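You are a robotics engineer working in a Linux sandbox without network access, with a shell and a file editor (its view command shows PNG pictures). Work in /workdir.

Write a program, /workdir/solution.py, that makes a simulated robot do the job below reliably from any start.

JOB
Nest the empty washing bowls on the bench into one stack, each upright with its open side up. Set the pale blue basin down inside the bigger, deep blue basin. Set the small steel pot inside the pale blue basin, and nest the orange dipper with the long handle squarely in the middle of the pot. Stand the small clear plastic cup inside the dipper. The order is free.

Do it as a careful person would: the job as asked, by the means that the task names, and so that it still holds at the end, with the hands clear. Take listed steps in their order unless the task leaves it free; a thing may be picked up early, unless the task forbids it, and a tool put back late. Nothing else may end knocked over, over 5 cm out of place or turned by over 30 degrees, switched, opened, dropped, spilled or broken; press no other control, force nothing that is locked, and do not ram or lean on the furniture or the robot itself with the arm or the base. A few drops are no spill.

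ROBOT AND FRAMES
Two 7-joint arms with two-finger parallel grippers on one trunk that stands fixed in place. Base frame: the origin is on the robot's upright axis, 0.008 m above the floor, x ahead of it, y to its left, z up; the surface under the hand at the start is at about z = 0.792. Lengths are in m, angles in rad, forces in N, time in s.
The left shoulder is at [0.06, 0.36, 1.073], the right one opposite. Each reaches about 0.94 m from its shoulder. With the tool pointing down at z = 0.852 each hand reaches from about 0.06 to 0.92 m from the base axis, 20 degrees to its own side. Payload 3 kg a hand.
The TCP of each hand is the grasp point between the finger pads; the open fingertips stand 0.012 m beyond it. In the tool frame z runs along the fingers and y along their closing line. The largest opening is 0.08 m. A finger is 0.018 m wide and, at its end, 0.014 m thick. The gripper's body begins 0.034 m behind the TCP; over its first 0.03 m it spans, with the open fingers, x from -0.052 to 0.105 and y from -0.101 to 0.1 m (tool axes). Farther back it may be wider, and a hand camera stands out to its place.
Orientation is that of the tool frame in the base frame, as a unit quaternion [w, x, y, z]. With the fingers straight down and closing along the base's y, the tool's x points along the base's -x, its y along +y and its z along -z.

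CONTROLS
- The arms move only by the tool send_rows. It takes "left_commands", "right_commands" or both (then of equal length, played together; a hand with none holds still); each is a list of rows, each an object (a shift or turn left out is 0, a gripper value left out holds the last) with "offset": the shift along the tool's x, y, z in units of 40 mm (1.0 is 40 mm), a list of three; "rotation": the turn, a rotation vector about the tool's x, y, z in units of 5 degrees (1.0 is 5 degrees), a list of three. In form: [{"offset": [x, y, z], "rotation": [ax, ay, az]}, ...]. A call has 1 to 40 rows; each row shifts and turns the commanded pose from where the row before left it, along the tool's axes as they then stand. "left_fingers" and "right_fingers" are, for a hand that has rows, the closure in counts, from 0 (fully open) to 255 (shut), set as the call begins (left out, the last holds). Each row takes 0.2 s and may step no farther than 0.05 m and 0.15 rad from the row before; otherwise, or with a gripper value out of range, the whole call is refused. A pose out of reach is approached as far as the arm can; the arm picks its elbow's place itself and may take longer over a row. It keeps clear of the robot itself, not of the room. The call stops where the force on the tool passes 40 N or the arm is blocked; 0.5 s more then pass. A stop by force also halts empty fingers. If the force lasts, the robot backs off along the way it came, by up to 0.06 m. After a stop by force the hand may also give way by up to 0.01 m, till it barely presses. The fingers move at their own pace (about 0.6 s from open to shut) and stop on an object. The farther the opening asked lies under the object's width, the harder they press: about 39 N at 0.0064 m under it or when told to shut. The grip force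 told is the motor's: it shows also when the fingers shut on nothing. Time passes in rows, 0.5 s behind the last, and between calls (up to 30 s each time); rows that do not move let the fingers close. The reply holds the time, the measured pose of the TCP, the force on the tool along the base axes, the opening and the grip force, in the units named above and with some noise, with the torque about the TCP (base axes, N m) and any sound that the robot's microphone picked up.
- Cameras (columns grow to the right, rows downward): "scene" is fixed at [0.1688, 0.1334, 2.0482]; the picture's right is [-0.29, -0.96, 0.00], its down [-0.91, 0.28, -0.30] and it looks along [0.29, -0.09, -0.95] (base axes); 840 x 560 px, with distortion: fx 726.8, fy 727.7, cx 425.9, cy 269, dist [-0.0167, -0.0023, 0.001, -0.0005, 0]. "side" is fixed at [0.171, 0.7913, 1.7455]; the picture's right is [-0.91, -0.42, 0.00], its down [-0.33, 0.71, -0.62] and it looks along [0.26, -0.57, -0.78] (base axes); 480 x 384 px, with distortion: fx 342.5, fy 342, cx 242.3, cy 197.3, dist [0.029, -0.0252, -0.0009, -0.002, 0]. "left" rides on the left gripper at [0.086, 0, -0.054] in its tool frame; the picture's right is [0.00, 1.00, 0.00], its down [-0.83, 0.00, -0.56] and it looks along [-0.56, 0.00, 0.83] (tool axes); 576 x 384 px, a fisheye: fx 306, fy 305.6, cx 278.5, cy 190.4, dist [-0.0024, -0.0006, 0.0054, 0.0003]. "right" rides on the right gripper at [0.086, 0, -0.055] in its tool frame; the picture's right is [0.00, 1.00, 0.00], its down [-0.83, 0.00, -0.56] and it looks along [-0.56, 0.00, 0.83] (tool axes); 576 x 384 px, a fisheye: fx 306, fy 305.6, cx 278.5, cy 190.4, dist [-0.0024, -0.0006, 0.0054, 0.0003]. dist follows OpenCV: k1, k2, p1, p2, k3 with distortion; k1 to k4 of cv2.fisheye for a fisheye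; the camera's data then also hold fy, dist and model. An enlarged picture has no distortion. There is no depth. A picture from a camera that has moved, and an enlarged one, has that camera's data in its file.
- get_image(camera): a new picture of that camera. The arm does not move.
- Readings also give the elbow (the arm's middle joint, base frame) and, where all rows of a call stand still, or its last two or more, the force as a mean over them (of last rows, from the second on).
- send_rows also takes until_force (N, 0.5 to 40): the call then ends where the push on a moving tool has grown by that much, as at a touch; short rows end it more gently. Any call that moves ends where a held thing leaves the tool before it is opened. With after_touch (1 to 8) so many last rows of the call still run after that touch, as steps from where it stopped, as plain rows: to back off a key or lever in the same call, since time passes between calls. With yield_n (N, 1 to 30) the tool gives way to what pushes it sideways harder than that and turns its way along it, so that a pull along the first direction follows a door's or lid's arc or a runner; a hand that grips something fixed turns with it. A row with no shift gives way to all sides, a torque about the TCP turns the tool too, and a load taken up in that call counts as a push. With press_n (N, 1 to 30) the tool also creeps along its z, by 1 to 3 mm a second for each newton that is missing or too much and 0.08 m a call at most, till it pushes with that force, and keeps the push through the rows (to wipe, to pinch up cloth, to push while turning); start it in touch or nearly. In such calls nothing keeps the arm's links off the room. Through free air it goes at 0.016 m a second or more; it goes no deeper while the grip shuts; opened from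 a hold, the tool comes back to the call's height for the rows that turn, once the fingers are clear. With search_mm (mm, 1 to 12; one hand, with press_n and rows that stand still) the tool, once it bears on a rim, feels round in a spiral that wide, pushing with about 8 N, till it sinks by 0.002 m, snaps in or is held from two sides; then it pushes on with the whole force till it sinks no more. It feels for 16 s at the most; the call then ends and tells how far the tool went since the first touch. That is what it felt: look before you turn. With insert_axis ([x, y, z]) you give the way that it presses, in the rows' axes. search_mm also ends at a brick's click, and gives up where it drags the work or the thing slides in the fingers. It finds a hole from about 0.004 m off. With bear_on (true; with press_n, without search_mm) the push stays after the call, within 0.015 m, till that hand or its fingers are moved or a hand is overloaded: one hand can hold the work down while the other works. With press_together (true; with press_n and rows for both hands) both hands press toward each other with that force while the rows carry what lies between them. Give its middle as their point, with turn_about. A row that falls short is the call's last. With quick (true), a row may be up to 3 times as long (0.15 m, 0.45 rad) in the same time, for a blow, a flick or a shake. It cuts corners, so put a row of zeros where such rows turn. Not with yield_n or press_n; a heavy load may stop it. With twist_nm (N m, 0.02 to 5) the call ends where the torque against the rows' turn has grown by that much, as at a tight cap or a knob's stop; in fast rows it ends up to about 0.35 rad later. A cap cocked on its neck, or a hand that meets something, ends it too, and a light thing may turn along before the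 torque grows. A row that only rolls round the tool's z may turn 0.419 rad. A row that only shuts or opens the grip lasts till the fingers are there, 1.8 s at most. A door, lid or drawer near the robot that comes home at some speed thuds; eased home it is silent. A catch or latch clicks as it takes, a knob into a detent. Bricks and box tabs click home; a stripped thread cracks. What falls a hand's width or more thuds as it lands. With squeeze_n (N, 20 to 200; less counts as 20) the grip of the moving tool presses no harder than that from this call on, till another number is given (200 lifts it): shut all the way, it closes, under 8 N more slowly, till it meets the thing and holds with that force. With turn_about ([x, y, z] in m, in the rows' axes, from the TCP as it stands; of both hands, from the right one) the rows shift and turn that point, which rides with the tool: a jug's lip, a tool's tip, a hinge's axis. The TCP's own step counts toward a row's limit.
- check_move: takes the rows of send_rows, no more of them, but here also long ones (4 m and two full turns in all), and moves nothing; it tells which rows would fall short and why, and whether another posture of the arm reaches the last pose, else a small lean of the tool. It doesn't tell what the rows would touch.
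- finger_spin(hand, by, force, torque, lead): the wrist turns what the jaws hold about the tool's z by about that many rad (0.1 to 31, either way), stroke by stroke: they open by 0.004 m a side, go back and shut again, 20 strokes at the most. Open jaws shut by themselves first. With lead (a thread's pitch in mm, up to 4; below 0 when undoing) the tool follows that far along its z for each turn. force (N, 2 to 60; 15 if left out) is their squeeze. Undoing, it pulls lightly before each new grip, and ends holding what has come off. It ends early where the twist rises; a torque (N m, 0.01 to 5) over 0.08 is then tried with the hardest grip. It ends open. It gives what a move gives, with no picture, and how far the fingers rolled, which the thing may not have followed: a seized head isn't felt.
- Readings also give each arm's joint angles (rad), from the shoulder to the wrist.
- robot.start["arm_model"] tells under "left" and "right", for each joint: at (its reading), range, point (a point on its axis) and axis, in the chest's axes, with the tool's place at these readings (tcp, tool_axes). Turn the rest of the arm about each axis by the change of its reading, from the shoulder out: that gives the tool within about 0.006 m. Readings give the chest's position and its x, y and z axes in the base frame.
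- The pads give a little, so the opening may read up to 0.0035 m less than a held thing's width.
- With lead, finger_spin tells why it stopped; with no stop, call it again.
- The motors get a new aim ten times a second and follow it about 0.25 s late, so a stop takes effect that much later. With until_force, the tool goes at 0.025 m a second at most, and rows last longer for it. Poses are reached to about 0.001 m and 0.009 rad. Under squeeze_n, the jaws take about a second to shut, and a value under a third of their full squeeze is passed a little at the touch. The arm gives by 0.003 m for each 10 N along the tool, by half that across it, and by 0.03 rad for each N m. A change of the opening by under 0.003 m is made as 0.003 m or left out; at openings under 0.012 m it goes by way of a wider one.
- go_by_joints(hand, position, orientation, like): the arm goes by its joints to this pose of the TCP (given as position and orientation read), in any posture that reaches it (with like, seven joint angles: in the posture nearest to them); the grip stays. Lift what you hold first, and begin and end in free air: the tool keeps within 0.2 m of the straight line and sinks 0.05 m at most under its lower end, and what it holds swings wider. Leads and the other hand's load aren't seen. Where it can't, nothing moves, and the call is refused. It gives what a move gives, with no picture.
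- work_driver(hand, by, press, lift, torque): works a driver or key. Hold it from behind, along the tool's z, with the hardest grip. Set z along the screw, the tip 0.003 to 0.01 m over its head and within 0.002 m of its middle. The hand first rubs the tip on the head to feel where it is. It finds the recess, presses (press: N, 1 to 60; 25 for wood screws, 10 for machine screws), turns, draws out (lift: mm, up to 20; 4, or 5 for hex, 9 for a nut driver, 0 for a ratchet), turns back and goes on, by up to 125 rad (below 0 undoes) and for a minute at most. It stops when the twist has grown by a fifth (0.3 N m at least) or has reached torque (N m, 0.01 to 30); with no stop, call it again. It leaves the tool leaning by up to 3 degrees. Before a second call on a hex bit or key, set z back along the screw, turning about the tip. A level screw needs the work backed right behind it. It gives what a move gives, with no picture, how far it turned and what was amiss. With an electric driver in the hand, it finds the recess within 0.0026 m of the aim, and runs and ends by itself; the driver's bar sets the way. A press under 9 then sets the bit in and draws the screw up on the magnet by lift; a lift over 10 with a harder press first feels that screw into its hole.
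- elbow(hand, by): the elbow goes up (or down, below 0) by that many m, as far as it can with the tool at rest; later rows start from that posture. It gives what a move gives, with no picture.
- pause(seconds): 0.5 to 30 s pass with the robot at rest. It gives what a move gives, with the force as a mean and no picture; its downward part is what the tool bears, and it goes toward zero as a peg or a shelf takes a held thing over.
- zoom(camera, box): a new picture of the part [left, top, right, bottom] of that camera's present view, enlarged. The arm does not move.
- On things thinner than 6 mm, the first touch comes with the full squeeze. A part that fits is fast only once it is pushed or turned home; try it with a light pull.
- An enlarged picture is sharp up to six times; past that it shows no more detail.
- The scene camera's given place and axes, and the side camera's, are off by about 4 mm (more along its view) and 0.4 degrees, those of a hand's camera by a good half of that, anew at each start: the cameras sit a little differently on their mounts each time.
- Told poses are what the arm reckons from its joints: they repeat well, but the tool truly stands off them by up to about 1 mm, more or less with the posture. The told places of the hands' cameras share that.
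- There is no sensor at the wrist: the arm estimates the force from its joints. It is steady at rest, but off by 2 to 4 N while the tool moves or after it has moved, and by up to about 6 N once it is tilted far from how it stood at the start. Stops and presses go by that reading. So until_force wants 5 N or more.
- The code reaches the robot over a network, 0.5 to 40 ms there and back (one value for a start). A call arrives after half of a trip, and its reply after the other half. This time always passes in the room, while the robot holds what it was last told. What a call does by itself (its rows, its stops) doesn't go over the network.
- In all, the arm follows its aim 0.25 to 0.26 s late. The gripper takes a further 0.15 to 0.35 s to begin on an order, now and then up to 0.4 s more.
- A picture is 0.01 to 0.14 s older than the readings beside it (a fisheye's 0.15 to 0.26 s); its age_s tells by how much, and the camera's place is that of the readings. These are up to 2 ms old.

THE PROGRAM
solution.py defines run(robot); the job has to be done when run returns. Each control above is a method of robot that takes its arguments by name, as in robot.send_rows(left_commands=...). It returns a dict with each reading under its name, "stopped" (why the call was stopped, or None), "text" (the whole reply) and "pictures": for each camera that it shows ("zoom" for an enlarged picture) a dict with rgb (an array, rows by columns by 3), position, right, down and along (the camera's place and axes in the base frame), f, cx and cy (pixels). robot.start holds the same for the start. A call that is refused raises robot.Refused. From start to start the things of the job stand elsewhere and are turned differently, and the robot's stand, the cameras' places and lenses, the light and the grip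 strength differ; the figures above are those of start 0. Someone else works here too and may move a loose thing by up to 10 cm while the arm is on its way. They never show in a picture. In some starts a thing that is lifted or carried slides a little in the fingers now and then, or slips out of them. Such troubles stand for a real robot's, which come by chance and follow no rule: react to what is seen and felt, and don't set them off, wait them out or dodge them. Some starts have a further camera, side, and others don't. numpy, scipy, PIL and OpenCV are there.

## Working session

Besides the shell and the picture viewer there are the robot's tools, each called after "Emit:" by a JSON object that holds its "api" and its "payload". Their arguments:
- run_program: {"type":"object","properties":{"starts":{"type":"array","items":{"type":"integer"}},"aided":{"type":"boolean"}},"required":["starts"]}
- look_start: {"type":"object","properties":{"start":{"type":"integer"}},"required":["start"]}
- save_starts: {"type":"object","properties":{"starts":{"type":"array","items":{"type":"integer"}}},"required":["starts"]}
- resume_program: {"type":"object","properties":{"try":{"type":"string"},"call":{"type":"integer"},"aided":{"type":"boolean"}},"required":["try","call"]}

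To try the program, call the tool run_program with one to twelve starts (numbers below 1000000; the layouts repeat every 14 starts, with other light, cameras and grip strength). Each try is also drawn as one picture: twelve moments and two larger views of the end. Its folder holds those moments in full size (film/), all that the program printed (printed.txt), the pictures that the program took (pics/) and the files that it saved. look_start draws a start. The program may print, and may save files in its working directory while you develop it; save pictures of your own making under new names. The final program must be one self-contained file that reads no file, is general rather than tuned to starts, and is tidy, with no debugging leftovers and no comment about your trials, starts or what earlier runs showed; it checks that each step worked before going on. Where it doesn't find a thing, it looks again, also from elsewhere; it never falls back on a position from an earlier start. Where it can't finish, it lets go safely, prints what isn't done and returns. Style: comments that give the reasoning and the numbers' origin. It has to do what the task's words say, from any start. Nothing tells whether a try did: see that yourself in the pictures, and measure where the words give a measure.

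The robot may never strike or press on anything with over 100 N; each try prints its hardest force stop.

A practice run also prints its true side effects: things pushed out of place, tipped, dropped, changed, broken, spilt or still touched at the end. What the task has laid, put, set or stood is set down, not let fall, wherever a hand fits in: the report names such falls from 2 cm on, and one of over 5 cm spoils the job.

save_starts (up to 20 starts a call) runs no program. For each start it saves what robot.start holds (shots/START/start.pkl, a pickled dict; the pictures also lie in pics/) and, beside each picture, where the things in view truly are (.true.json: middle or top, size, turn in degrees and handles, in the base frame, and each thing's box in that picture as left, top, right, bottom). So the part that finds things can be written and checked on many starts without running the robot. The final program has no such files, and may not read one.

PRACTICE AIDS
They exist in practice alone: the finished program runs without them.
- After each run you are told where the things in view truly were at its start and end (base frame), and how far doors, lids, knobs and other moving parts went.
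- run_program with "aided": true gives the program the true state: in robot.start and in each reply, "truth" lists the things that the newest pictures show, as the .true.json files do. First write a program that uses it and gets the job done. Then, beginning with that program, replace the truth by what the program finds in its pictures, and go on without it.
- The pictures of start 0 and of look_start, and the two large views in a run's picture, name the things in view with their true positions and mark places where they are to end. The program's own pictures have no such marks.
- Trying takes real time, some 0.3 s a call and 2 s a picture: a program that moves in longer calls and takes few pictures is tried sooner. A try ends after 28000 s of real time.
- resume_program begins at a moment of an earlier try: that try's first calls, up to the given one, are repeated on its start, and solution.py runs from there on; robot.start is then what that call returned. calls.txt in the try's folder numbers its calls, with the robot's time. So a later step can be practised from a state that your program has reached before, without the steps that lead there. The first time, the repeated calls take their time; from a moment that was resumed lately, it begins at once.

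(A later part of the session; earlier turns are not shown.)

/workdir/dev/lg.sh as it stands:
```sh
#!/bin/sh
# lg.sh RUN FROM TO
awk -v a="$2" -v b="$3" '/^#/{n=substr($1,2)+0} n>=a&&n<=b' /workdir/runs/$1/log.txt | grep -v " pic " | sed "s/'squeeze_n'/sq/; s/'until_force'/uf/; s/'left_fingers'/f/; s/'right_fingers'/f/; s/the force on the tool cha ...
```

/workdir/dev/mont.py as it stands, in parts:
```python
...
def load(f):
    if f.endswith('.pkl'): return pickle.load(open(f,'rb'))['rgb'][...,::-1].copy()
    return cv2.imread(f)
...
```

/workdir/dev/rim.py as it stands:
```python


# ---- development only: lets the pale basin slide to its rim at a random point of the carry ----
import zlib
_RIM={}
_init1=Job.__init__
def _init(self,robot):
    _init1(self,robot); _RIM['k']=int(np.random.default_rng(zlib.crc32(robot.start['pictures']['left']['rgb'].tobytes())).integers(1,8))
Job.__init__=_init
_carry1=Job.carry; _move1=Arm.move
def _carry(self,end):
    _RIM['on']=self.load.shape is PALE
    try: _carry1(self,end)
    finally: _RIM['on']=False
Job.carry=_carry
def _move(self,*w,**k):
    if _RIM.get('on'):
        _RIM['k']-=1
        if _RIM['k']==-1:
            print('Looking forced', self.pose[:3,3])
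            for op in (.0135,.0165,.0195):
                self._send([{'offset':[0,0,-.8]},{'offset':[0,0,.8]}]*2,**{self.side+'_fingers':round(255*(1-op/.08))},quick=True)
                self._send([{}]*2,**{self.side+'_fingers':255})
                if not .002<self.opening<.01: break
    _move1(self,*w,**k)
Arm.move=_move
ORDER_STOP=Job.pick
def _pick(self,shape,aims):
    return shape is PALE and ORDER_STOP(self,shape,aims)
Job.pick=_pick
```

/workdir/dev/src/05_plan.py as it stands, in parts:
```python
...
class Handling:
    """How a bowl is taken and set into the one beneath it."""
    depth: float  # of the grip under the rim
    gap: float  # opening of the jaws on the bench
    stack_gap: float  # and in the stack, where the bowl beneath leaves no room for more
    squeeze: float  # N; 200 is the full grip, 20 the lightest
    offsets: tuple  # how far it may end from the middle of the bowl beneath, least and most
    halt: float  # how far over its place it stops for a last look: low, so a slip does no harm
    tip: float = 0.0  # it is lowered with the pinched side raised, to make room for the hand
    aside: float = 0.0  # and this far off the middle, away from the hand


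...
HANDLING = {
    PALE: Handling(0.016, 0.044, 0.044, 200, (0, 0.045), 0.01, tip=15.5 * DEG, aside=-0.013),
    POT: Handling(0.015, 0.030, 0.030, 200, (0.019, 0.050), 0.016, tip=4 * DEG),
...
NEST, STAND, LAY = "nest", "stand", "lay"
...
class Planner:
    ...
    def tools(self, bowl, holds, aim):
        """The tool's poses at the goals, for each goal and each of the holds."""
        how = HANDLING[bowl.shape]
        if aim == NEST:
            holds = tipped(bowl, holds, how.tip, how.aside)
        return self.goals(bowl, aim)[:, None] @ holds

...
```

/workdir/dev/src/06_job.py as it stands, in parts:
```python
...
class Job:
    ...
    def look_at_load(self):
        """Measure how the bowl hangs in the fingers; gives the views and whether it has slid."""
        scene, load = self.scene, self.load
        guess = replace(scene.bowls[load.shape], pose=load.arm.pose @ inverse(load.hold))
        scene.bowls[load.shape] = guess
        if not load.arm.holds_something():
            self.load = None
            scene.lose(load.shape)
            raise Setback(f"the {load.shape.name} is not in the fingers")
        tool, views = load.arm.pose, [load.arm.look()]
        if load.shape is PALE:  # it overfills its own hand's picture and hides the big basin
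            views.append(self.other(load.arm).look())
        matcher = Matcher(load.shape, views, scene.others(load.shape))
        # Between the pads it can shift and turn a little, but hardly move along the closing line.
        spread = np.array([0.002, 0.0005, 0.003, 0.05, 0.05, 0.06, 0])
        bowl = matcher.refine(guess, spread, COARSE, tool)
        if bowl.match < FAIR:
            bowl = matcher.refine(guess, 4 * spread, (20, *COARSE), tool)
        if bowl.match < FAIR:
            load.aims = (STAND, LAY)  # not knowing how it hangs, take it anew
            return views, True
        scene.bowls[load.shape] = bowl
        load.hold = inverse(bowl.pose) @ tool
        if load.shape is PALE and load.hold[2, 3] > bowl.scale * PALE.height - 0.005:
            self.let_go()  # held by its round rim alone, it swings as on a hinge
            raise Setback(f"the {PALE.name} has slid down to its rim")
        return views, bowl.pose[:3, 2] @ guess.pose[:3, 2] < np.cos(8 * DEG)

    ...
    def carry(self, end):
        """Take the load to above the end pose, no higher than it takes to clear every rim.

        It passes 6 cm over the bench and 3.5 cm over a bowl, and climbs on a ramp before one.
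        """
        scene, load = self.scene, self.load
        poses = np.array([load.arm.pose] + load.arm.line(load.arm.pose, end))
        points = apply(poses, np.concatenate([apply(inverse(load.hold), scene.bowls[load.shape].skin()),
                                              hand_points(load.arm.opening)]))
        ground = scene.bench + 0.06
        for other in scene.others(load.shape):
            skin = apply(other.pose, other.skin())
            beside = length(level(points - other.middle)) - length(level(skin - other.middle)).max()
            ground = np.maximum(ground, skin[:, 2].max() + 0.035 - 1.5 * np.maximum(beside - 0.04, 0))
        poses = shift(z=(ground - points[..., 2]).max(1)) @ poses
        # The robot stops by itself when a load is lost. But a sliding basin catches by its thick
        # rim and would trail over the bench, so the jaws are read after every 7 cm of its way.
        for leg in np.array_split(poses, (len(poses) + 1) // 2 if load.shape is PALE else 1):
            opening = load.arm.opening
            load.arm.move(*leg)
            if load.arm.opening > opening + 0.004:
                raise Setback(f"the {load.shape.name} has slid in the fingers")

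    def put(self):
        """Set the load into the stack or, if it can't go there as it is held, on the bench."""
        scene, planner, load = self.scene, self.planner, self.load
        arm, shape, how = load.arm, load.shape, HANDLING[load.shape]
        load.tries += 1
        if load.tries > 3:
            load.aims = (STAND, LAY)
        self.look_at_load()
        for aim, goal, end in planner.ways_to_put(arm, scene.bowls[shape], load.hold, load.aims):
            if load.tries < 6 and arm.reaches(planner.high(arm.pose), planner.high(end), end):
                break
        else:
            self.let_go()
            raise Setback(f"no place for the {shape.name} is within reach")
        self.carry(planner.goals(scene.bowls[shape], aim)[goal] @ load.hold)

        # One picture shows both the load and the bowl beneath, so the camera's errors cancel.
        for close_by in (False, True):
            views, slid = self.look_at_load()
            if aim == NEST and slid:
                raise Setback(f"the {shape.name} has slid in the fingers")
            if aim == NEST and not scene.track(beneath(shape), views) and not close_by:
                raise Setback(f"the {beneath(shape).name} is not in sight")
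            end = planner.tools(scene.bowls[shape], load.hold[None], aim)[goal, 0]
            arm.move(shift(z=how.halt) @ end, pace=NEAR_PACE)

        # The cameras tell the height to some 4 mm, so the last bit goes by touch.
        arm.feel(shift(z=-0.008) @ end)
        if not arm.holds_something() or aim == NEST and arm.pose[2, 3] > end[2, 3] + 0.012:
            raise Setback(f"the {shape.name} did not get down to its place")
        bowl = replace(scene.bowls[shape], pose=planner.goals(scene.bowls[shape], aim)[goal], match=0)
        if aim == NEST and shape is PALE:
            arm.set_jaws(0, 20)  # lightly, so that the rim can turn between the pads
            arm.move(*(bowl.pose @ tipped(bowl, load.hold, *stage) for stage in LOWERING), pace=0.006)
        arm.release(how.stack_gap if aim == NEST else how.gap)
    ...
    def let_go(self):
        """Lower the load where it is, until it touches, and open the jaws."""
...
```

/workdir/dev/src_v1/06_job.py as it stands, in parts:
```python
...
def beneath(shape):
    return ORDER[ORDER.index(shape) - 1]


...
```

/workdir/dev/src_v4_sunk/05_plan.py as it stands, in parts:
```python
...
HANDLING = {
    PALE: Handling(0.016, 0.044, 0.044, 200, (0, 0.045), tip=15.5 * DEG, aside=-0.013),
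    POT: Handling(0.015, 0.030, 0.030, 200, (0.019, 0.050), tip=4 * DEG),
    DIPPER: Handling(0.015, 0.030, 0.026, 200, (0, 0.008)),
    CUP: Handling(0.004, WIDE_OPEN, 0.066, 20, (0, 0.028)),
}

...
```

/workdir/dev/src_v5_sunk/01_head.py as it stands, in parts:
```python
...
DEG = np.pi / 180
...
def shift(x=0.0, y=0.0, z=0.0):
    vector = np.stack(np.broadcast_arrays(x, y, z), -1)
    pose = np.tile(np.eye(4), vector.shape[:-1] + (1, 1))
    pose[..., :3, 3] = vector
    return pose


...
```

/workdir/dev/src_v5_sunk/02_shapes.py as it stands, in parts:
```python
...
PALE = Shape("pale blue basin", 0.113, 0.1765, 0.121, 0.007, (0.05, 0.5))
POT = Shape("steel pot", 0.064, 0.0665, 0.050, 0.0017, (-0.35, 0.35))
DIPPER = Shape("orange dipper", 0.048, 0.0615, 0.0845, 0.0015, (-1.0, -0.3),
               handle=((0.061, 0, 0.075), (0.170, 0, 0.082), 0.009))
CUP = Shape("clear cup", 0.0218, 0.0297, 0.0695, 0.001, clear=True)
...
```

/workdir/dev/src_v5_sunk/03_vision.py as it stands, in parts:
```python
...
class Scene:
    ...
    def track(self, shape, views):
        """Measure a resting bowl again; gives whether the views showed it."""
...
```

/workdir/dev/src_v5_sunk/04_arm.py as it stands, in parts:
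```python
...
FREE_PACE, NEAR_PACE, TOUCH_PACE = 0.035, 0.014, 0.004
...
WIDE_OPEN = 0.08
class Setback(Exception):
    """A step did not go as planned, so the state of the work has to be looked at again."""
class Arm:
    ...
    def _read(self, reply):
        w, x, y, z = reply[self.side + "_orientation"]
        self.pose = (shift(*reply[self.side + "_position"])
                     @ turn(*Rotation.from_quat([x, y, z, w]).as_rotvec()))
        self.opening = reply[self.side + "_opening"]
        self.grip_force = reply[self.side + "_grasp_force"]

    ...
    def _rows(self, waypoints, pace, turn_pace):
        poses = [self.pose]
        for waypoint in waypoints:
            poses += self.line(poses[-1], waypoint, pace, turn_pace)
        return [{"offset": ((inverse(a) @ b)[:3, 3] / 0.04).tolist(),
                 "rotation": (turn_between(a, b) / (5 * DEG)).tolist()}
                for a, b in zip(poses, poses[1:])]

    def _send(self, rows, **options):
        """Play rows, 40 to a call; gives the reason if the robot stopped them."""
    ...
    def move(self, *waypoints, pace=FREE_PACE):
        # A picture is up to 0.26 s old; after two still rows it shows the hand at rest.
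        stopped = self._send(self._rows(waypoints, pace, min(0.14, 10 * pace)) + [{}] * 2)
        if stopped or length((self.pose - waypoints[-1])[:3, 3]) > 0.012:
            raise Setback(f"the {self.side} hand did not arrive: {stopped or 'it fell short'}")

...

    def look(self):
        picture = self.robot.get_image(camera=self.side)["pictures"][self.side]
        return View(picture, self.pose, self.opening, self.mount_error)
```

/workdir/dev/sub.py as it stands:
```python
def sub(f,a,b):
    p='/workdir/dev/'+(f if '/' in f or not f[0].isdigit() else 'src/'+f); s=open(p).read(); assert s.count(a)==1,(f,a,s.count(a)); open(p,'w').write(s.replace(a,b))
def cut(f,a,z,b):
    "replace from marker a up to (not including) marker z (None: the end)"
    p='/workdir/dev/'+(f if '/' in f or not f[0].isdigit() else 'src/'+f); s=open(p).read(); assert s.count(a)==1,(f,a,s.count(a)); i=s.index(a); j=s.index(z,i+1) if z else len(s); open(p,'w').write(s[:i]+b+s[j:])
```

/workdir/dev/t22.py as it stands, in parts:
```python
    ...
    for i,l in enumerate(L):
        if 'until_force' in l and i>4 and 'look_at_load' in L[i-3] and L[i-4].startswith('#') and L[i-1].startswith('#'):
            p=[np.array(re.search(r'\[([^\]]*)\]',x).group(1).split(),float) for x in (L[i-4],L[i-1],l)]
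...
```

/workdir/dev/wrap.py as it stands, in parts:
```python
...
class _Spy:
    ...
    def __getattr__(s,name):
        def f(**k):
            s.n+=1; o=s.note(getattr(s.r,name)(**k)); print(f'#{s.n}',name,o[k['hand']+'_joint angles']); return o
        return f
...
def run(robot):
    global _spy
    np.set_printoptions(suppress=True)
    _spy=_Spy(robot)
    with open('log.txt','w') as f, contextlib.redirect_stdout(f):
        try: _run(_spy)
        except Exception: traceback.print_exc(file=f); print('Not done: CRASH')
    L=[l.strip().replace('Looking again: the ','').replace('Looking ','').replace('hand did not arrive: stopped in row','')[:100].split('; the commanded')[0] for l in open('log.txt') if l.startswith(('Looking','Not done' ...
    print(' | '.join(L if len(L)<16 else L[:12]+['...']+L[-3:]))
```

Emit:
{"api": "run_program", "payload": {"starts": [73,70,72,69,63,60], "aided": true}}

```text
start 73: the program ran to its end; ended at 180 s after 110 calls; force stops 0; side effects: big basin was pushed out of place; picture: runs/043_start73/film.png
truly, at the start (base frame, m): pale blue basin middle [0.65, -0.141, 0.856], turned -86.0 degrees; big blue basin middle [0.526, 0.369, 0.879], turned -1.0 degrees; steel pot middle [0.419, -0.008, 0.817], turned -86.0 degrees; orange water dipper middle [0.441, -0.291, 0.837], turned -86.0 degrees; clear dosing cup middle [0.304, 0.786, 0.826], turned 54.0 degrees; green spout cap middle [0.881, -0.254, 1.022], turned -96.0 degrees
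truly, at the end (base frame, m): pale blue basin middle [0.525, 0.433, 0.86], turned -58.0 degrees; big blue basin middle [0.514, 0.428, 0.879], turned 0.0 degrees; steel pot middle [0.419, -0.008, 0.817], turned -86.0 degrees; orange water dipper middle [0.434, -0.305, 0.837], turned -78.0 degrees; clear dosing cup middle [0.304, 0.786, 0.826], turned 54.0 degrees; crumpled tissue middle [0.552, 0.774, 0.797], its own corners [[0.564, 0.721, 0.815], [0.549, 0.698, 0.791], [0.552, 0.847, 0.791], [0.558, 0.845, 0.817]], 29% lying open; sponge middle [0.654, -0.592, 0.807]
truly, parts that move: spray bottle trigger turns from 0 (shut) to 20 (open) degrees: -0 at the start, -0 to -0 on the way, -0 at the end; green bench drawer slides from 0 (shut) to 330 (open) mm: 0 at the start, 0 to 0 on the way, 0 at the end; blue bench drawer slides from 0 (shut) to 330 (open) mm: 0 at the start, 0 to 0 on the way, 0 at the end
pale blue basin has slid in the fingers | PUT pale blue basin lay | Not done: the steel pot is not nested in the pale blue basin. | Not done: the orange dipper is not nested in the steel pot. | Not done: the clear cup is not nested in the orange dipper.

start 70: the program ran to its end; ended at 174 s after 79 calls; force stops 0; side effects: big basin was pushed out of place; picture: runs/043_start70/film.png
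truly, at the start (base frame, m): pale blue basin middle [0.619, -0.201, 0.857], turned -88.0 degrees; big blue basin middle [0.57, 0.268, 0.881], turned -88.0 degrees; steel pot middle [0.393, -0.059, 0.818], turned -88.0 degrees; orange water dipper middle [0.404, -0.343, 0.838], turned -88.0 degrees; clear dosing cup middle [0.375, 0.568, 0.827], turned 25.0 degrees; green spout cap middle [0.846, -0.322, 1.023], turned -98.0 degrees
truly, at the end (base frame, m): pale blue basin middle [0.593, 0.186, 0.861], turned -29.0 degrees; big blue basin middle [0.588, 0.2, 0.881], turned -88.0 degrees; steel pot middle [0.393, -0.059, 0.818], turned -88.0 degrees; orange water dipper middle [0.417, -0.422, 0.838], turned -87.0 degrees; clear dosing cup middle [0.375, 0.568, 0.827], turned 25.0 degrees; sponge middle [0.607, -0.651, 0.808]; crumpled tissue middle [0.555, 0.723, 0.798], its own corners [[0.564, 0.67, 0.816], [0.548, 0.648, 0.792], [0.556, 0.797, 0.792], [0.563, 0.794, 0.818]], 29% lying open
truly, parts that move: green bench drawer slides from 0 (shut) to 330 (open) mm: 0 at the start, 0 to 0 on the way, 0 at the end; blue bench drawer slides from 0 (shut) to 330 (open) mm: 0 at the start, 0 to 0 on the way, 0 at the end; spray bottle trigger turns from 0 (shut) to 20 (open) degrees: -0 at the start, -0 to -0 on the way, -0 at the end
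pale blue basin has slid in the fingers | pale blue basin has slid in the fingers | pale blue basin has slid down to its rim | #77 FELL basin tilt 0 r 0.01 up 0.07 m 0.71  err [0.4 0.5 0.8] | Not done: the steel pot is not nested in the pale blue basin. | Not done: the orange dipper is not nested in the steel pot. | Not done: the clear cup is not nested in the orange dipper.

start 72: the program ran to its end; ended at 242 s after 105 calls; force stops 0; side effects: none; picture: runs/043_start72/film.png
truly, at the start (base frame, m): pale blue basin middle [0.646, -0.244, 0.862], turned -85.0 degrees; big blue basin middle [0.573, 0.222, 0.885], turned -85.0 degrees; steel pot middle [0.413, -0.115, 0.822], turned -85.0 degrees; orange water dipper middle [0.44, -0.397, 0.842], turned -85.0 degrees; clear dosing cup middle [0.471, 0.654, 0.831], turned 90.0 degrees
truly, at the end (base frame, m): pale blue basin middle [0.578, 0.225, 0.866], turned -41.0 degrees; big blue basin middle [0.572, 0.228, 0.885], turned -85.0 degrees; steel pot middle [0.406, -0.112, 0.822], turned -85.0 degrees; orange water dipper middle [0.436, -0.401, 0.842], turned -78.0 degrees; clear dosing cup middle [0.471, 0.654, 0.831], turned 90.0 degrees; crumpled tissue middle [0.522, 0.797, 0.803], its own corners [[0.534, 0.744, 0.82], [0.52, 0.721, 0.796], [0.52, 0.871, 0.796], [0.527, 0.868, 0.822]], 29% lying open
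truly, parts that move: yellow bench drawer slides from 0 (shut) to 330 (open) mm: 0 at the start, 0 to 0 on the way, 0 at the end; green bench drawer slides from 0 (shut) to 330 (open) mm: 0 at the start, 0 to 0 on the way, 0 at the end; spray bottle trigger turns from 0 (shut) to 20 (open) degrees: -0 at the start, -0 to -0 on the way, -0 at the end
#66 FELL basin tilt 0 r 0.42 up 0.07 m 0.76  err [ 1.3 -1.1  1.8] | Not done: the steel pot is not nested in the pale blue basin. | Not done: the orange dipper is not nested in the steel pot. | Not done: the clear cup is not nested in the orange dipper.

start 69: the program ran to its end; ended at 189 s after 110 calls; force stops 0; side effects: big basin was pushed out of place; picture: runs/043_start69/film.png
truly, at the start (base frame, m): pale blue basin middle [0.593, -0.216, 0.865], turned -94.0 degrees; big blue basin middle [0.598, 0.255, 0.888], turned -94.0 degrees; steel pot middle [0.385, -0.05, 0.825], turned -94.0 degrees; orange water dipper middle [0.472, -0.502, 0.845], turned -21.0 degrees; clear dosing cup middle [0.429, 0.694, 0.834], turned -141.0 degrees; green spout cap middle [0.805, -0.362, 1.03], turned -104.0 degrees; body wash bottle middle [0.86, -0.323, 1.549], turned -94.0 degrees; washing-up liquid middle [0.805, -0.362, 0.911], turned -104.0 degrees; body wash bottle middle [0.865, -0.235, 1.549], turned -93.0 degrees
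truly, at the end (base frame, m): pale blue basin middle [0.604, 0.344, 0.868], turned -53.0 degrees; big blue basin middle [0.602, 0.34, 0.888], turned -94.0 degrees; steel pot middle [0.385, -0.05, 0.825], turned -94.0 degrees; orange water dipper middle [0.472, -0.502, 0.845], turned -21.0 degrees; clear dosing cup middle [0.429, 0.694, 0.834], turned -141.0 degrees; sponge middle [0.529, -0.662, 0.815]
truly, parts that move: green bench drawer slides from 0 (shut) to 330 (open) mm: 0 at the start, 0 to 0 on the way, 0 at the end; spray bottle trigger turns from 0 (shut) to 20 (open) degrees: -0 at the start, -0 to -0 on the way, -0 at the end; blue bench drawer slides from 0 (shut) to 330 (open) mm: 0 at the start, 0 to 0 on the way, 0 at the end
pale blue basin has slid in the fingers | PUT pale blue basin stand | Not done: the steel pot is not nested in the pale blue basin. | Not done: the orange dipper is not nested in the steel pot. | Not done: the clear cup is not nested in the orange dipper.

start 63: the program ran to its end; ended at 94 s after 51 calls; force stops 0; side effects: none; picture: runs/043_start63/film.png
truly, at the start (base frame, m): pale blue basin middle [0.64, -0.316, 0.868], turned -87.0 degrees; big blue basin middle [0.588, 0.152, 0.891], turned -87.0 degrees; steel pot middle [0.413, -0.177, 0.828], turned -87.0 degrees; orange water dipper middle [0.426, -0.46, 0.848], turned -87.0 degrees; clear dosing cup middle [0.532, 0.498, 0.837], turned 132.0 degrees; green spout cap middle [0.868, -0.436, 1.033], turned -97.0 degrees
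truly, at the end (base frame, m): pale blue basin middle [0.591, 0.151, 0.871], turned -42.0 degrees; big blue basin middle [0.588, 0.152, 0.891], turned -87.0 degrees; steel pot middle [0.413, -0.177, 0.828], turned -87.0 degrees; orange water dipper middle [0.426, -0.46, 0.848], turned -87.0 degrees; clear dosing cup middle [0.532, 0.498, 0.837], turned 132.0 degrees; crumpled tissue middle [0.563, 0.73, 0.808], its own corners [[0.573, 0.677, 0.826], [0.557, 0.654, 0.802], [0.565, 0.803, 0.802], [0.572, 0.801, 0.828]], 29% lying open
Not done: the steel pot is not nested in the pale blue basin. | Not done: the orange dipper is not nested in the steel pot. | Not done: the clear cup is not nested in the orange dipper.

start 60: the program ran to its end; ended at 211 s after 118 calls; force stops 0; side effects: none; picture: runs/043_start60/film.png
truly, at the start (base frame, m): pale blue basin middle [0.597, -0.215, 0.858], turned -94.0 degrees; big blue basin middle [0.597, 0.256, 0.881], turned -94.0 degrees; steel pot middle [0.387, -0.051, 0.818], turned -94.0 degrees; orange water dipper middle [0.368, -0.543, 0.839], turned -136.0 degrees; clear dosing cup middle [0.489, 0.722, 0.828], turned 30.0 degrees; conditioner bottle middle [0.895, 0.124, 1.548], turned -95.0 degrees; toilet roll middle [0.92, -0.018, 1.499], turned -105.0 degrees; green spout cap middle [0.81, -0.359, 1.024], turned -104.0 degrees; cream cleaner middle [0.903, 0.251, 1.562], turned -91.0 degrees
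truly, at the end (base frame, m): pale blue basin middle [0.6, 0.24, 0.862], turned -42.0 degrees; big blue basin middle [0.596, 0.241, 0.881], turned -94.0 degrees; steel pot middle [0.387, -0.051, 0.818], turned -94.0 degrees; orange water dipper middle [0.368, -0.543, 0.839], turned -136.0 degrees; clear dosing cup middle [0.489, 0.722, 0.828], turned 30.0 degrees; sponge middle [0.538, -0.662, 0.809]; crumpled tissue middle [0.624, 0.632, 0.799], its own corners [[0.628, 0.579, 0.817], [0.61, 0.558, 0.793], [0.634, 0.705, 0.793], [0.64, 0.702, 0.819]], 29% lying open
truly, parts that move: spray bottle trigger turns from 0 (shut) to 20 (open) degrees: -0 at the start, -0 to -0 on the way, -0 at the end
pale blue basin has slid in the fingers | PUT pale blue basin stand | Not done: the steel pot is not nested in the pale blue basin. | Not done: the orange dipper is not nested in the steel pot. | Not done: the clear cup is not nested in the orange dipper.
```

```bash
cd /workdir; for s in 73 70 69 60; do echo == $s; grep -A34 "Looking forced" runs/043_start$s/log.txt | grep -v " pic \|search\|check\|quick" | sed "s/'squeeze_n'/sq/; s/'until_force'/uf/; s/'left_fingers'/f/; s/the force on the tool changed.*/TOUCH/; s/  */ /g; s/ J \[.*//; s/F \[[^]]*\]//" | cut -c1-150 | head -17; done
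```

```text
== 73
Looking forced [0.6655 0.1176 1.083 ]
#31 t58.3 l n2 {f: 255} [0.666 0.118 1.083]  op 0.0146 32.8
#32 t59.8 l n5 [0.649 0.185 1.1 ]  op 0.0143 33.0
Looking again: the pale blue basin has slid in the fingers
 look_at_load pale b at [0.631 0.099 0.92 ] tilt 29.6 s 0.993 m 0.71 | err [ 0.6 -0.3 4.4] truetilt 30 tcp r,z 0.1651 0.1133 (0.6s)
#36 t62.3 l n6 [0.643 0.159 1.212]  op 0.0143 32.5
#37 t63.6 l n4 [0.631 0.108 1.225]  op 0.0143 32.9
#38 t65.1 l n5 [0.618 0.057 1.225]  op 0.0143 32.9
#39 t66.4 l n4 [0.606 0.006 1.224]  op 0.0143 32.8
#40 t67.7 l n4 [ 0.595 -0.046 1.244]  op 0.0143 33.0
#41 t69.2 l n5 [ 0.581 -0.096 1.255]  op 0.0143 32.9
#42 t70.3 l n3 [ 0.576 -0.121 1.256]  op 0.0143 32.9
 look_at_load pale b at [ 0.704 -0.114 1.1 ] tilt 90.1 s 0.993 m 0.65 | err [-1. -4.4 2.7] truetilt 90 tcp r,z 0.1661 0.1137 (0.4s)
#45 t73.4 l n11 [ 0.576 -0.122 1.141]  op 0.0143 33.0
 look_at_load pale b at [ 0.702 -0.112 0.985] tilt 90.3 s 0.993 m 0.65 | err [-1.1 -4.5 2.3] truetilt 90 tcp r,z 0.1655 0.1133 (0.4s)
#48 t74.9 l n3 [ 0.575 -0.122 1.141]  op 0.0143 33.3
#49 t76.6 l n5 {uf: 6} [ 0.577 -0.122 1.131]  op 0.0143 33.1 STOP stopped in row 5 (left hand): TOUCH
== 70
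Looking forced [0.4956 0.1181 1.161 ]
#44 t72.1 l n2 {f: 255} [0.495 0.119 1.161]  op 0.0134 31.5
#45 t73.4 l n4 [0.488 0.055 1.149]  op 0.0139 31.0
Looking again: the pale blue basin has slid in the fingers
#48 t82.6 l n40 {uf: 6} [0.488 0.057 0.993]  op 0.015 30.8
#49 t85.7 l n19 {uf: 6} [0.488 0.057 0.951]  op 0.0151 31.3 STOP stopped in row 13 (left hand): TOUCH
#50 t86.7 l n10 {uf: 6} [0.488 0.057 0.951]  op 0.0151 31.0 STOP stopped in row 2 (left hand): TOUCH
#51 t88.4 l n4 {sq: 200, f: 115} [0.488 0.057 0.951]  op 0.044 0.0
 look_at_load SETBACK the pale blue basin has slid down to its rim
Looking again: the pale blue basin has slid down to its rim
#52 t91.2 l n11 [0.488 0.058 1.073]  op 0.044 0.0
#53 t95.1 l n17 [0.45 0.551 1.176]  op 0.044 0.0
#54 t96.8 l n4 {sq: 200, f: 0} [0.45 0.551 1.176]  op 0.0801 0.1
#56 t100.2 l n14 [0.45 0.149 1.176]  op 0.0801 0.0
#58 t104.0 l n16 [0.361 0.58 1.142]  op 0.0801 0.0
#59 go_by_joints [0.063, -0.672, -0.731, 2.381, 0.003, 1.382, -1.758]
#60 t108.5 r n16 [ 0.45 -0.55 1.178]  op 0.0801 0.0
== 69
Looking forced [ 0.4374 -0.1177 1.1037]
#31 t60.8 l n2 {f: 255} [ 0.438 -0.117 1.105]  op 0.0124 37.1
#32 t62.1 l n4 [ 0.441 -0.054 1.106]  op 0.0115 36.9
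Looking again: the pale blue basin has slid in the fingers
 look_at_load pale b at [ 0.546 -0.058 0.936] tilt 24.9 s 0.992 m 0.60 | err [ 0.4 -1.1 1. ] truetilt 25 tcp r,z 0.1650 0.1140 (0.7s)
#36 t65.5 l n7 [ 0.438 -0.076 1.208]  op 0.0115 36.8
#37 t66.8 l n4 [ 0.436 -0.118 1.178]  op 0.0113 36.5
#38 t68.4 l n5 [ 0.433 -0.16 1.133]  op 0.0113 37.0
#39 t70.1 l n6 [ 0.429 -0.202 1.053]  op 0.0113 37.2
#40 t71.2 l n3 [ 0.427 -0.223 1.039]  op 0.0113 36.8
 look_at_load pale b at [ 0.592 -0.217 0.925] tilt 0.6 s 0.992 m 0.66 | err [-1. -1.6 0.4] truetilt 0 tcp r,z 0.1648 0.1137 (0.4s)
#43 t74.3 l n11 [ 0.428 -0.224 0.925]  op 0.0113 36.9
 look_at_load pale b at [ 0.593 -0.215 0.811] tilt 0.4 s 0.992 m 0.67 | err [ 0.1 -1. -0. ] truetilt 0 tcp r,z 0.1656 0.1139 (0.4s)
#46 t75.9 l n3 [ 0.426 -0.223 0.924]  op 0.0113 36.8
#47 t77.5 l n5 {uf: 6} [ 0.426 -0.221 0.912]  op 0.0106 37.2 STOP stopped in row 5 (left hand): TOUCH
#48 t78.4 l n2 {uf: 6} [ 0.426 -0.222 0.908]  op 0.0097 37.0
#49 t80.2 l n4 {sq: 200, f: 115} [ 0.426 -0.222 0.907]  op 0.0437 0.0
== 60
Looking forced [0.4511 0.0776 1.1021]
#40 t85.0 l n2 {f: 255} [0.452 0.078 1.101]  op 0.0044 37.1
#42 t88.8 l n2 {f: 255} [0.451 0.078 1.101]  op 0.01 32.2
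#43 t90.9 l n4 [0.455 0.142 1.103]  op 0.01 32.9
Looking again: the pale blue basin has slid in the fingers
 look_at_load pale b at [0.549 0.206 0.942] tilt 20.9 s 0.994 m 0.56 | err [ 1.4 -2.1 3.9] truetilt 21 tcp r,z 0.1630 0.1110 (0.6s)
#47 t93.3 l n6 [0.453 0.112 1.191]  op 0.01 31.9
#48 t94.6 l n4 [0.451 0.051 1.178]  op 0.01 31.8
#49 t96.6 l n4 [ 0.449 -0.008 1.164]  op 0.01 32.2
#50 t97.9 l n4 [ 0.446 -0.069 1.151]  op 0.01 31.6
#51 t99.2 l n4 [ 0.444 -0.13 1.136]  op 0.0096 31.9
#52 t100.5 l n4 [ 0.441 -0.189 1.117]  op 0.0096 31.2
#53 t102.3 l n6 [ 0.439 -0.249 1.002]  op 0.0096 31.5
 look_at_load pale b at [ 0.598 -0.214 0.893] tilt 0.5 s 0.994 m 0.61 | err [-0.7 -3.2 3.6] truetilt 1 tcp r,z 0.1620 0.1103 (0.4s)
#56 t105.0 l n9 [ 0.44 -0.249 0.914]  op 0.0096 30.5
 look_at_load pale b at [ 0.601 -0.216 0.803] tilt 1.1 s 0.994 m 0.64 | err [ 0. -2.5 2.5] truetilt 1 tcp r,z 0.1636 0.1115 (0.4s)
#59 t106.5 l n3 [ 0.438 -0.249 0.914]  op 0.0096 30.7
```

```bash
cd /workdir; dev/lg.sh 043_start70 22 43 | sed 's/ J \[.*//' | cut -c1-140; echo; dev/lg.sh 043_start60 16 39 | sed 's/ J \[.*//'| cut -c1-140
```

```text
#22 t50.1 l n13 {uf: 6} [ 0.456 -0.199 0.897] F [1.5, -0.2, 0.1] op 0.044 0.1
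#23 t51.8 l n4 {sq: 200, f: 255} [ 0.456 -0.199 0.897] F [2.0, -1.2, 1.9] op 0.0032 31.1
#24 t53.3 l n5 [ 0.456 -0.199 0.927] F [1.1, 0.1, -3.3] op 0.0032 31.3
 look_at_load pale b at [ 0.617 -0.18 0.818] tilt 1.1 s 0.997 m 0.64 | err [ 3.5 -0.5 0.6] truetilt 1 tcp r,z 0.1633 0.1062 (0.4s)
#27 check every row is in reach
#28 t55.9 l n8 [ 0.458 -0.167 1.102] F [1.3, -0.5, -3.7] op 0.0032 31.6
#29 t57.2 l n4 [ 0.465 -0.101 1.102] F [1.1, -2.0, -2.3] op 0.0032 31.0
#30 t58.5 l n4 [ 0.471 -0.035 1.103] F [1.7, -0.7, -3.8] op 0.0032 30.4
#31 t59.9 l n4 [0.476 0.03 1.1 ] F [1.2, -0.3, -4.0] op 0.0032 30.9
#32 t61.2 l n4 [0.483 0.094 1.1 ] F [0.8, -0.8, -2.8] op 0.0032 31.3
#33 t62.3 l n3 [0.484 0.129 1.1 ] F [1.7, -0.4, -2.4] op 0.0032 30.7
 look_at_load pale b at [0.569 0.267 0.993] tilt 0.4 s 0.997 m 0.65 | err [3.1 1.4 0.9] truetilt 1 tcp r,z 0.1629 0.1051 (0.4s)
 track big bl at [0.57 0.268 0.792] tilt 0.0 s 1.001 m 0.64 | err [ 0.1 0. -0.2] truetilt 0 (0.3s)
#36 t65.7 l n11 [0.499 0.15 0.982] F [1.0, -1.9, -4.0] op 0.0032 31.2
 look_at_load pale b at [0.565 0.261 0.837] tilt 15.4 s 0.997 m 0.65 | err [2.6 1.9 0.1] truetilt 15 tcp r,z 0.1629 0.1051 (0.6s)
Looking again: the pale blue basin has slid in the fingers
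 look_at_load pale b at [0.565 0.261 0.837] tilt 15.4 s 0.997 m 0.65 | err [ 2.6 1.9 -0.9] truetilt 15 tcp r,z 0.1629 0.1051 (0.6s)
#41 check every row is in reach
#42 t69.3 l n9 [0.496 0.118 1.161] F [1.6, 0.0, -3.5] op 0.0032 31.6
Looking forced [0.4956 0.1181 1.161 ]
#43 t71.2 l n4 {f: 212, 'quick': True} [0.495 0.119 1.161] F [0.3, 0.9, -2.5] op 0.0134 31.2

#17 t40.5 l n6 [0.489 0.721 1.073] F [-0.2, 0.1, -1.8] op 0.0799 0.0
#19 t42.3 l n6 [0.412 0.814 1.072] F [1.1, -1.2, 0.6] op 0.0799 0.1
 search clear at [0.489 0.722 0.797] tilt 0.7 s 0.964 m 0.62 | err [-0.3 -0.1 3.8] truetilt 0 (6.6s)
 search clear at [0. 0. 0.] tilt 0.0 s 1.000 m 0.00 | err [-489. -722. -793.] truetilt 0 (0.0s)
 search_fallen clear at [0.489 0.722 0.797] tilt 0.0 s 0.964 m 0.59 | err [-0.4 -0.3 4.1] truetilt 0 (9.0s)
#21 check every row is in reach
 PICK pale blue basin left az 180 z [ 0.43 -0. -0.9 ] x [ 0. 1. -0.] rel [ 0.43 -0. -0.9 ]
#22 t54.6 l n4 {sq: 200, f: 115} [0.412 0.813 1.072] F [1.1, -1.2, 0.5] op 0.044 0.1
#23 t61.5 l n32 [ 0.415 -0.215 1.077] F [0.7, -1.1, -1.2] op 0.044 0.0
 track pale b at [ 0.598 -0.213 0.796] tilt 0.0 s 0.994 m 0.71 | err [1.3 2.1 3.9] truetilt 0 (0.2s)
#25 t64.7 l n12 [ 0.413 -0.213 0.946] F [-0.7, 0.1, 0.0] op 0.044 0.1
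 track pale b at [ 0.598 -0.213 0.797] tilt 0.0 s 0.994 m 0.72 | err [1.4 2. 4.2] truetilt 0 (0.3s)
#27 t66.2 l n3 [ 0.414 -0.213 0.946] F [-1.3, -0.5, -1.1] op 0.044 0.0
 shows pale blue basin 0.70 (0.0s)
#28 t69.3 l n13 {uf: 6} [ 0.436 -0.212 0.902] F [0.7, -0.1, 0.7] op 0.044 0.1
#29 t71.4 l n4 {sq: 200, f: 255} [ 0.436 -0.212 0.901] F [1.1, -0.3, 0.4] op 0.003 37.2
#30 t72.9 l n5 [ 0.435 -0.212 0.932] F [0.0, -0.9, -3.0] op 0.0033 37.2
 look_at_load pale b at [ 0.594 -0.24 0.824] tilt 0.7 s 0.994 m 0.62 | err [-0.4 -4.5 2.9] truetilt 0 tcp r,z 0.1620 0.1057 (0.4s)
#33 check every row is in reach
#34 t75.0 l n6 [ 0.437 -0.18 1.024] F [-0.6, -0.7, -2.9] op 0.0033 37.1
#35 t77.0 l n7 [ 0.441 -0.116 1.103] F [-0.6, -1.4, -2.2] op 0.0033 36.4
#36 t78.3 l n4 [ 0.444 -0.051 1.104] F [0.7, -0.9, -1.7] op 0.0033 37.5
#37 t79.6 l n4 [0.447 0.014 1.103] F [0.6, -0.7, -2.0] op 0.0033 37.4
#38 t80.9 l n4 [0.451 0.078 1.102] F [-0.3, -2.6, -2.6] op 0.0033 36.7
Looking forced [0.4511 0.0776 1.1021]
#39 t82.7 l n4 {f: 212, 'quick': True} [0.451 0.078 1.101] F [0.8, 0.9, 1.1] op 0.0148 4.5
```

```bash
cd /workdir/dev && python - <<'E'
from sub import *
sub('05_plan.py','''    halt: float  # how far over its place it stops for a last look: low, so a slip does no harm
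''','')
cut('05_plan.py','    PALE: Handling(','}','''    PALE: Handling(0.016, 0.044, 0.044, 200, (0, 0.045), tip=15.5 * DEG, aside=-0.013),
    POT: Handling(0.015, 0.030, 0.030, 200, (0.019, 0.050), tip=4 * DEG),
    DIPPER: Handling(0.015, 0.030, 0.026, 200, (0, 0.008)),
    CUP: Handling(0.004, WIDE_OPEN, 0.066, 20, (0, 0.028)),
''')
cut('06_job.py','        for close_by in (False, True):','        # The cameras tell the height','''        # The dipper has only millimetres of play, so it gets a second look just above the pot.
        halts = [POT.height + 0.01] * 2 if shape is DIPPER else [0.016]
        for looks_before, halt in enumerate(halts):
            views, slid = self.look_at_load()
            if aim == NEST and slid:
                raise Setback(f"the {shape.name} has slid in the fingers")
            if aim == NEST and not scene.track(beneath(shape), views) and not looks_before:
                raise Setback(f"the {beneath(shape).name} is not in sight")
            end = planner.tools(scene.bowls[shape], load.hold[None], aim)[goal, 0]
            arm.move(shift(z=halt) @ end, pace=NEAR_PACE)

''')
sub('06_job.py','''after every 7 cm of its way.
        for leg in np.array_split(poses, (len(poses) + 1) // 2 if load.shape is PALE else 1):''','''after every step of its way.
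        for leg in poses[:, None] if load.shape is PALE else [poses]:''')
sub('06_job.py','''        if load.shape is PALE and load.hold[2, 3] > bowl.scale * PALE.height - 0.005:
''','''        depth = bowl.scale * load.shape.height - load.hold[2, 3]
        if load.shape is PALE and depth < 0.01 and load.arm.opening > 1.8 * PALE.lip:
''')
sub('04_arm.py','''        # A picture is up to 0.26 s old; after two still rows it shows the hand at rest.
        stopped = self._send(self._rows(waypoints, pace, min(0.14, 10 * pace)) + [{}] * 2)
''','''        stopped = self._send(self._rows(waypoints, pace, min(0.14, 10 * pace)))
''')
sub('04_arm.py','''    def look(self):
''','''    def look(self):
        # A picture is up to 0.26 s old; after the pause it shows the hand at rest.
        self._read(self.robot.pause(seconds=0.5))
''')
sub('wrap.py',"""print(f'#{s.n}',name,o[k['hand']+'_joint angles']); return o""","""name=='pause' or print(f'#{s.n}',name,o[k['hand']+'_joint angles']); return o""")
sub('rim.py','integers(1,8)','integers(2,13)')
sub('wrap.py',"and 'forced' not in l","and 'forced' not in l and not('_RIM' in globals() and 'pale blue basin is not nested' not in l and 'Not done' in l)")
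E
cd ..; dev/build.sh wrap rim
```

```text
(no output)
```

Emit:
{"api": "run_program", "payload": {"starts": [73,70,69,60,61], "aided": true}}

```text
start 73: the program ran to its end; ended at 187 s after 136 calls; force stops 1, the hardest at 40 N; side effects: big basin was pushed out of place; picture: runs/044_start73/film.png
truly, at the start (base frame, m): pale blue basin middle [0.65, -0.141, 0.856], turned -86.0 degrees; big blue basin middle [0.526, 0.369, 0.879], turned -1.0 degrees; steel pot middle [0.419, -0.008, 0.817], turned -86.0 degrees; orange water dipper middle [0.441, -0.291, 0.837], turned -86.0 degrees; clear dosing cup middle [0.304, 0.786, 0.826], turned 54.0 degrees; green spout cap middle [0.881, -0.254, 1.022], turned -96.0 degrees
truly, at the end (base frame, m): pale blue basin middle [0.514, 0.43, 0.86], turned -63.0 degrees; big blue basin middle [0.515, 0.429, 0.879], turned 3.0 degrees; steel pot middle [0.418, -0.008, 0.817], turned -86.0 degrees; orange water dipper middle [0.433, -0.314, 0.837], turned -81.0 degrees; clear dosing cup middle [0.304, 0.786, 0.826], turned 54.0 degrees; crumpled tissue middle [0.552, 0.774, 0.797], its own corners [[0.564, 0.721, 0.815], [0.549, 0.698, 0.791], [0.552, 0.847, 0.791], [0.558, 0.845, 0.817]], 29% lying open; sponge middle [0.654, -0.592, 0.807]
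truly, parts that move: spray bottle trigger turns from 0 (shut) to 20 (open) degrees: -0 at the start, -0 to -0 on the way, -0 at the end; green bench drawer slides from 0 (shut) to 330 (open) mm: 0 at the start, 0 to 0 on the way, 0 at the end; blue bench drawer slides from 0 (shut) to 330 (open) mm: 0 at the start, 0 to 0 on the way, 0 at the end
pale blue basin has slid in the fingers | PUT pale blue basin lay

start 70: the program ran to its end; ended at 101 s after 65 calls; force stops 0; side effects: none; picture: runs/044_start70/film.png
truly, at the start (base frame, m): pale blue basin middle [0.619, -0.201, 0.857], turned -88.0 degrees; big blue basin middle [0.57, 0.268, 0.881], turned -88.0 degrees; steel pot middle [0.393, -0.059, 0.818], turned -88.0 degrees; orange water dipper middle [0.404, -0.343, 0.838], turned -88.0 degrees; clear dosing cup middle [0.375, 0.568, 0.827], turned 25.0 degrees; green spout cap middle [0.846, -0.322, 1.023], turned -98.0 degrees
truly, at the end (base frame, m): pale blue basin middle [0.573, 0.27, 0.861], turned -28.0 degrees; big blue basin middle [0.57, 0.268, 0.881], turned -88.0 degrees; steel pot middle [0.393, -0.059, 0.818], turned -88.0 degrees; orange water dipper middle [0.404, -0.343, 0.838], turned -88.0 degrees; clear dosing cup middle [0.375, 0.568, 0.827], turned 25.0 degrees; crumpled tissue middle [0.555, 0.723, 0.798], its own corners [[0.564, 0.67, 0.816], [0.548, 0.648, 0.792], [0.556, 0.797, 0.792], [0.563, 0.794, 0.818]], 29% lying open; sponge middle [0.607, -0.651, 0.808]
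truly, parts that move: green bench drawer slides from 0 (shut) to 330 (open) mm: 0 at the start, 0 to 0 on the way, 0 at the end

start 69: the program ran to its end; ended at 117 s after 73 calls; force stops 0; side effects: none; picture: runs/044_start69/film.png
truly, at the start (base frame, m): pale blue basin middle [0.593, -0.216, 0.865], turned -94.0 degrees; big blue basin middle [0.598, 0.255, 0.888], turned -94.0 degrees; steel pot middle [0.385, -0.05, 0.825], turned -94.0 degrees; orange water dipper middle [0.472, -0.502, 0.845], turned -21.0 degrees; clear dosing cup middle [0.429, 0.694, 0.834], turned -141.0 degrees; green spout cap middle [0.805, -0.362, 1.03], turned -104.0 degrees; body wash bottle middle [0.86, -0.323, 1.549], turned -94.0 degrees; washing-up liquid middle [0.805, -0.362, 0.911], turned -104.0 degrees; body wash bottle middle [0.865, -0.235, 1.549], turned -93.0 degrees
truly, at the end (base frame, m): pale blue basin middle [0.598, 0.252, 0.868], turned -56.0 degrees; big blue basin middle [0.599, 0.259, 0.888], turned -94.0 degrees; steel pot middle [0.385, -0.05, 0.825], turned -94.0 degrees; orange water dipper middle [0.472, -0.502, 0.845], turned -21.0 degrees; clear dosing cup middle [0.429, 0.694, 0.834], turned -141.0 degrees; sponge middle [0.529, -0.662, 0.815]
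truly, parts that move: green bench drawer slides from 0 (shut) to 330 (open) mm: 0 at the start, 0 to 0 on the way, 0 at the end; blue bench drawer slides from 0 (shut) to 330 (open) mm: 0 at the start, 0 to 0 on the way, 0 at the end

start 60: the program ran to its end; ended at 112 s after 72 calls; force stops 0; side effects: none; picture: runs/044_start60/film.png
truly, at the start (base frame, m): pale blue basin middle [0.597, -0.215, 0.858], turned -94.0 degrees; big blue basin middle [0.597, 0.256, 0.881], turned -94.0 degrees; steel pot middle [0.387, -0.051, 0.818], turned -94.0 degrees; orange water dipper middle [0.368, -0.543, 0.839], turned -136.0 degrees; clear dosing cup middle [0.489, 0.722, 0.828], turned 30.0 degrees; conditioner bottle middle [0.895, 0.124, 1.548], turned -95.0 degrees; toilet roll middle [0.92, -0.018, 1.499], turned -105.0 degrees; green spout cap middle [0.81, -0.359, 1.024], turned -104.0 degrees; cream cleaner middle [0.903, 0.251, 1.562], turned -91.0 degrees
truly, at the end (base frame, m): pale blue basin middle [0.592, 0.234, 0.862], turned -65.0 degrees; big blue basin middle [0.589, 0.233, 0.881], turned -95.0 degrees; steel pot middle [0.387, -0.051, 0.818], turned -94.0 degrees; orange water dipper middle [0.368, -0.543, 0.839], turned -136.0 degrees; clear dosing cup middle [0.489, 0.722, 0.828], turned 30.0 degrees; sponge middle [0.538, -0.662, 0.809]; crumpled tissue middle [0.624, 0.632, 0.799], its own corners [[0.628, 0.579, 0.817], [0.61, 0.558, 0.793], [0.634, 0.705, 0.793], [0.64, 0.702, 0.819]], 29% lying open

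start 61: the program ran to its end; ended at 220 s after 141 calls; force stops 0; side effects: none; picture: runs/044_start61/film.png
truly, at the start (base frame, m): pale blue basin middle [0.593, -0.322, 0.874], turned -96.0 degrees; big blue basin middle [0.615, 0.148, 0.897], turned -96.0 degrees; steel pot middle [0.391, -0.149, 0.834], turned -96.0 degrees; orange water dipper middle [0.359, -0.43, 0.854], turned -96.0 degrees; clear dosing cup middle [0.558, 0.479, 0.843], turned -52.0 degrees; green spout cap middle [0.799, -0.476, 1.039], turned -106.0 degrees; washing-up liquid middle [0.799, -0.476, 0.92], turned -106.0 degrees; spray bottle trigger middle [0.926, -0.305, 1.033], turned to -0.0 degrees (shut 0.0, open 20.0)
truly, at the end (base frame, m): pale blue basin middle [0.627, 0.165, 0.878], turned -60.0 degrees; big blue basin middle [0.62, 0.168, 0.897], turned -96.0 degrees; steel pot middle [0.39, -0.148, 0.834], turned -96.0 degrees; orange water dipper middle [0.337, -0.452, 0.854], turned -96.0 degrees; clear dosing cup middle [0.558, 0.479, 0.843], turned -52.0 degrees; sponge middle [0.513, -0.766, 0.824]
truly, parts that move: spray bottle trigger turns from 0 (shut) to 20 (open) degrees: -0 at the start, -0 to -0 on the way, -0 at the end; green bench drawer slides from 0 (shut) to 330 (open) mm: 0 at the start, 0 to 0 on the way, 0 at the end
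pale blue basin has slid in the fingers | pale blue basin has slid down to its rim | #86 FELL basin tilt 0 r 0.56 up 0.07 m 0.76  err [-0.7 -0.8  2.8]
```

```bash
cd /workdir; for s in 73; do echo == $s; grep -B5 -A44 "Looking forced" runs/044_start$s/log.txt | grep -v " pic \|search\|check" | sed "s/'squeeze_n'/sq/; s/'until_force'/uf/; s/'left_fingers'/f/; s/the force on the tool changed.*/TOUCH/; s/  */ /g; s/ J \[.*//; s/F \[[^]]*\]//" | cut -c1-150 | head -22; done; grep "passed" runs/044_start73/log.txt | cut -c1-200
```

```text
== 73
#36 t59.7 l n3 [0.691 0.016 1.023]  op 0.0029 32.7
#37 t60.4 l n1 [0.684 0.048 1.025]  op 0.0029 32.8
#38 t61.5 l n2 [0.68 0.082 1.035]  op 0.0029 32.6
#39 t62.4 l n2 [0.674 0.115 1.085]  op 0.0029 33.2
Looking forced [0.6741 0.1147 1.0852]
#40 t64.0 l n4 {f: 212, 'quick': True} [0.676 0.118 1.101]  op 0.0136 33.0 STOP stopped in row 4 (left hand): the force on the tool passed its limit a
#41 t64.9 l n2 {f: 255} [0.676 0.118 1.101]  op 0.0136 33.2
#42 t65.6 l n1 [0.668 0.146 1.098]  op 0.0136 32.6
Looking again: the pale blue basin has slid in the fingers
 look_at_load pale b at [0.701 0.146 0.89 ] tilt 61.4 s 0.990 m 0.62 | err [-0.7 0.9 1.6] truetilt 57 tcp r,z 0.1806 0.1084 (0.7s)
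#48 t70.5 l n6 [0.668 0.148 1.294]  op 0.0136 32.9
#49 t71.3 l n1 [0.655 0.117 1.288]  op 0.0136 33.0
#50 t72.2 l n1 [0.642 0.09 1.28 ]  op 0.0136 33.2
#51 t73.1 l n2 [0.629 0.06 1.262]  op 0.0136 33.0
#52 t74.1 l n2 [0.615 0.033 1.236]  op 0.0136 33.2
#53 t75.0 l n2 [0.602 0.003 1.254]  op 0.0136 32.9
#54 t75.7 l n1 [ 0.589 -0.025 1.257]  op 0.0136 33.1
#55 t76.6 l n1 [ 0.575 -0.054 1.257]  op 0.0136 33.0
#56 t77.4 l n1 [ 0.562 -0.082 1.256]  op 0.0136 33.0
#57 t78.1 l n1 [ 0.549 -0.11 1.255]  op 0.0134 32.8
 look_at_load pale b at [ 0.693 -0.099 1.099] tilt 92.0 s 0.990 m 0.61 | err [ 0. 0.9 -0.4] truetilt 87 tcp r,z 0.1828 0.1081 (0.4s)
#62 t82.8 l n8 [ 0.549 -0.11 1.146]  op 0.0134 33.1
#40 t64.0 l n4 {'left_fingers': 212, 'quick': True} [0.676 0.118 1.101] F [-1.1, -0.8, -1.3] op 0.0136 33.0 STOP stopped in row 4 (left hand): the force on the tool passed its limit at 40 N (the readi
```

```bash
cd /workdir/dev && python - <<'E'
from sub import *
cut('06_job.py','        depth = bowl.scale * load.shape.height','        return views, bowl.pose','')
cut('06_job.py','        # The robot stops by itself when','    def put(self)','''        if load.shape is not PALE:
            load.arm.move(*poses)  # the robot stops by itself if the load is lost
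            return
        # A sliding basin catches by its thick rim and would sweep the big one off its place,
        # so the jaws are read after every step of the way.
        for pose in poses:
            opening = load.arm.opening
            load.arm.move(pose)
            if load.arm.opening > opening + 0.004:
                if load.arm.opening > 1.8 * PALE.lip:
                    self.let_go()  # held by the round rim alone, it swings as on a hinge
                raise Setback(f"the {PALE.name} has slid in the fingers")

''')
sub('rim.py','''            print('Looking forced', self.pose[:3,3])
''','''            print('Looking forced', self.pose[:3,3]); _RIM['on']=False; _move1(self,*w,**k)
''')
sub('rim.py','''                if not .002<self.opening<.01: break
''','''                if not .002<self.opening<.0126: break
            return
''')
sub('rim.py','(.0135,.0165,.0195)','(.0135,.015,.0165,.018,.0195,.021)')
sub('rim.py','integers(2,13)','integers(3,10)')
E
cd ..; dev/build.sh wrap rim
```

```text
(no output)
```

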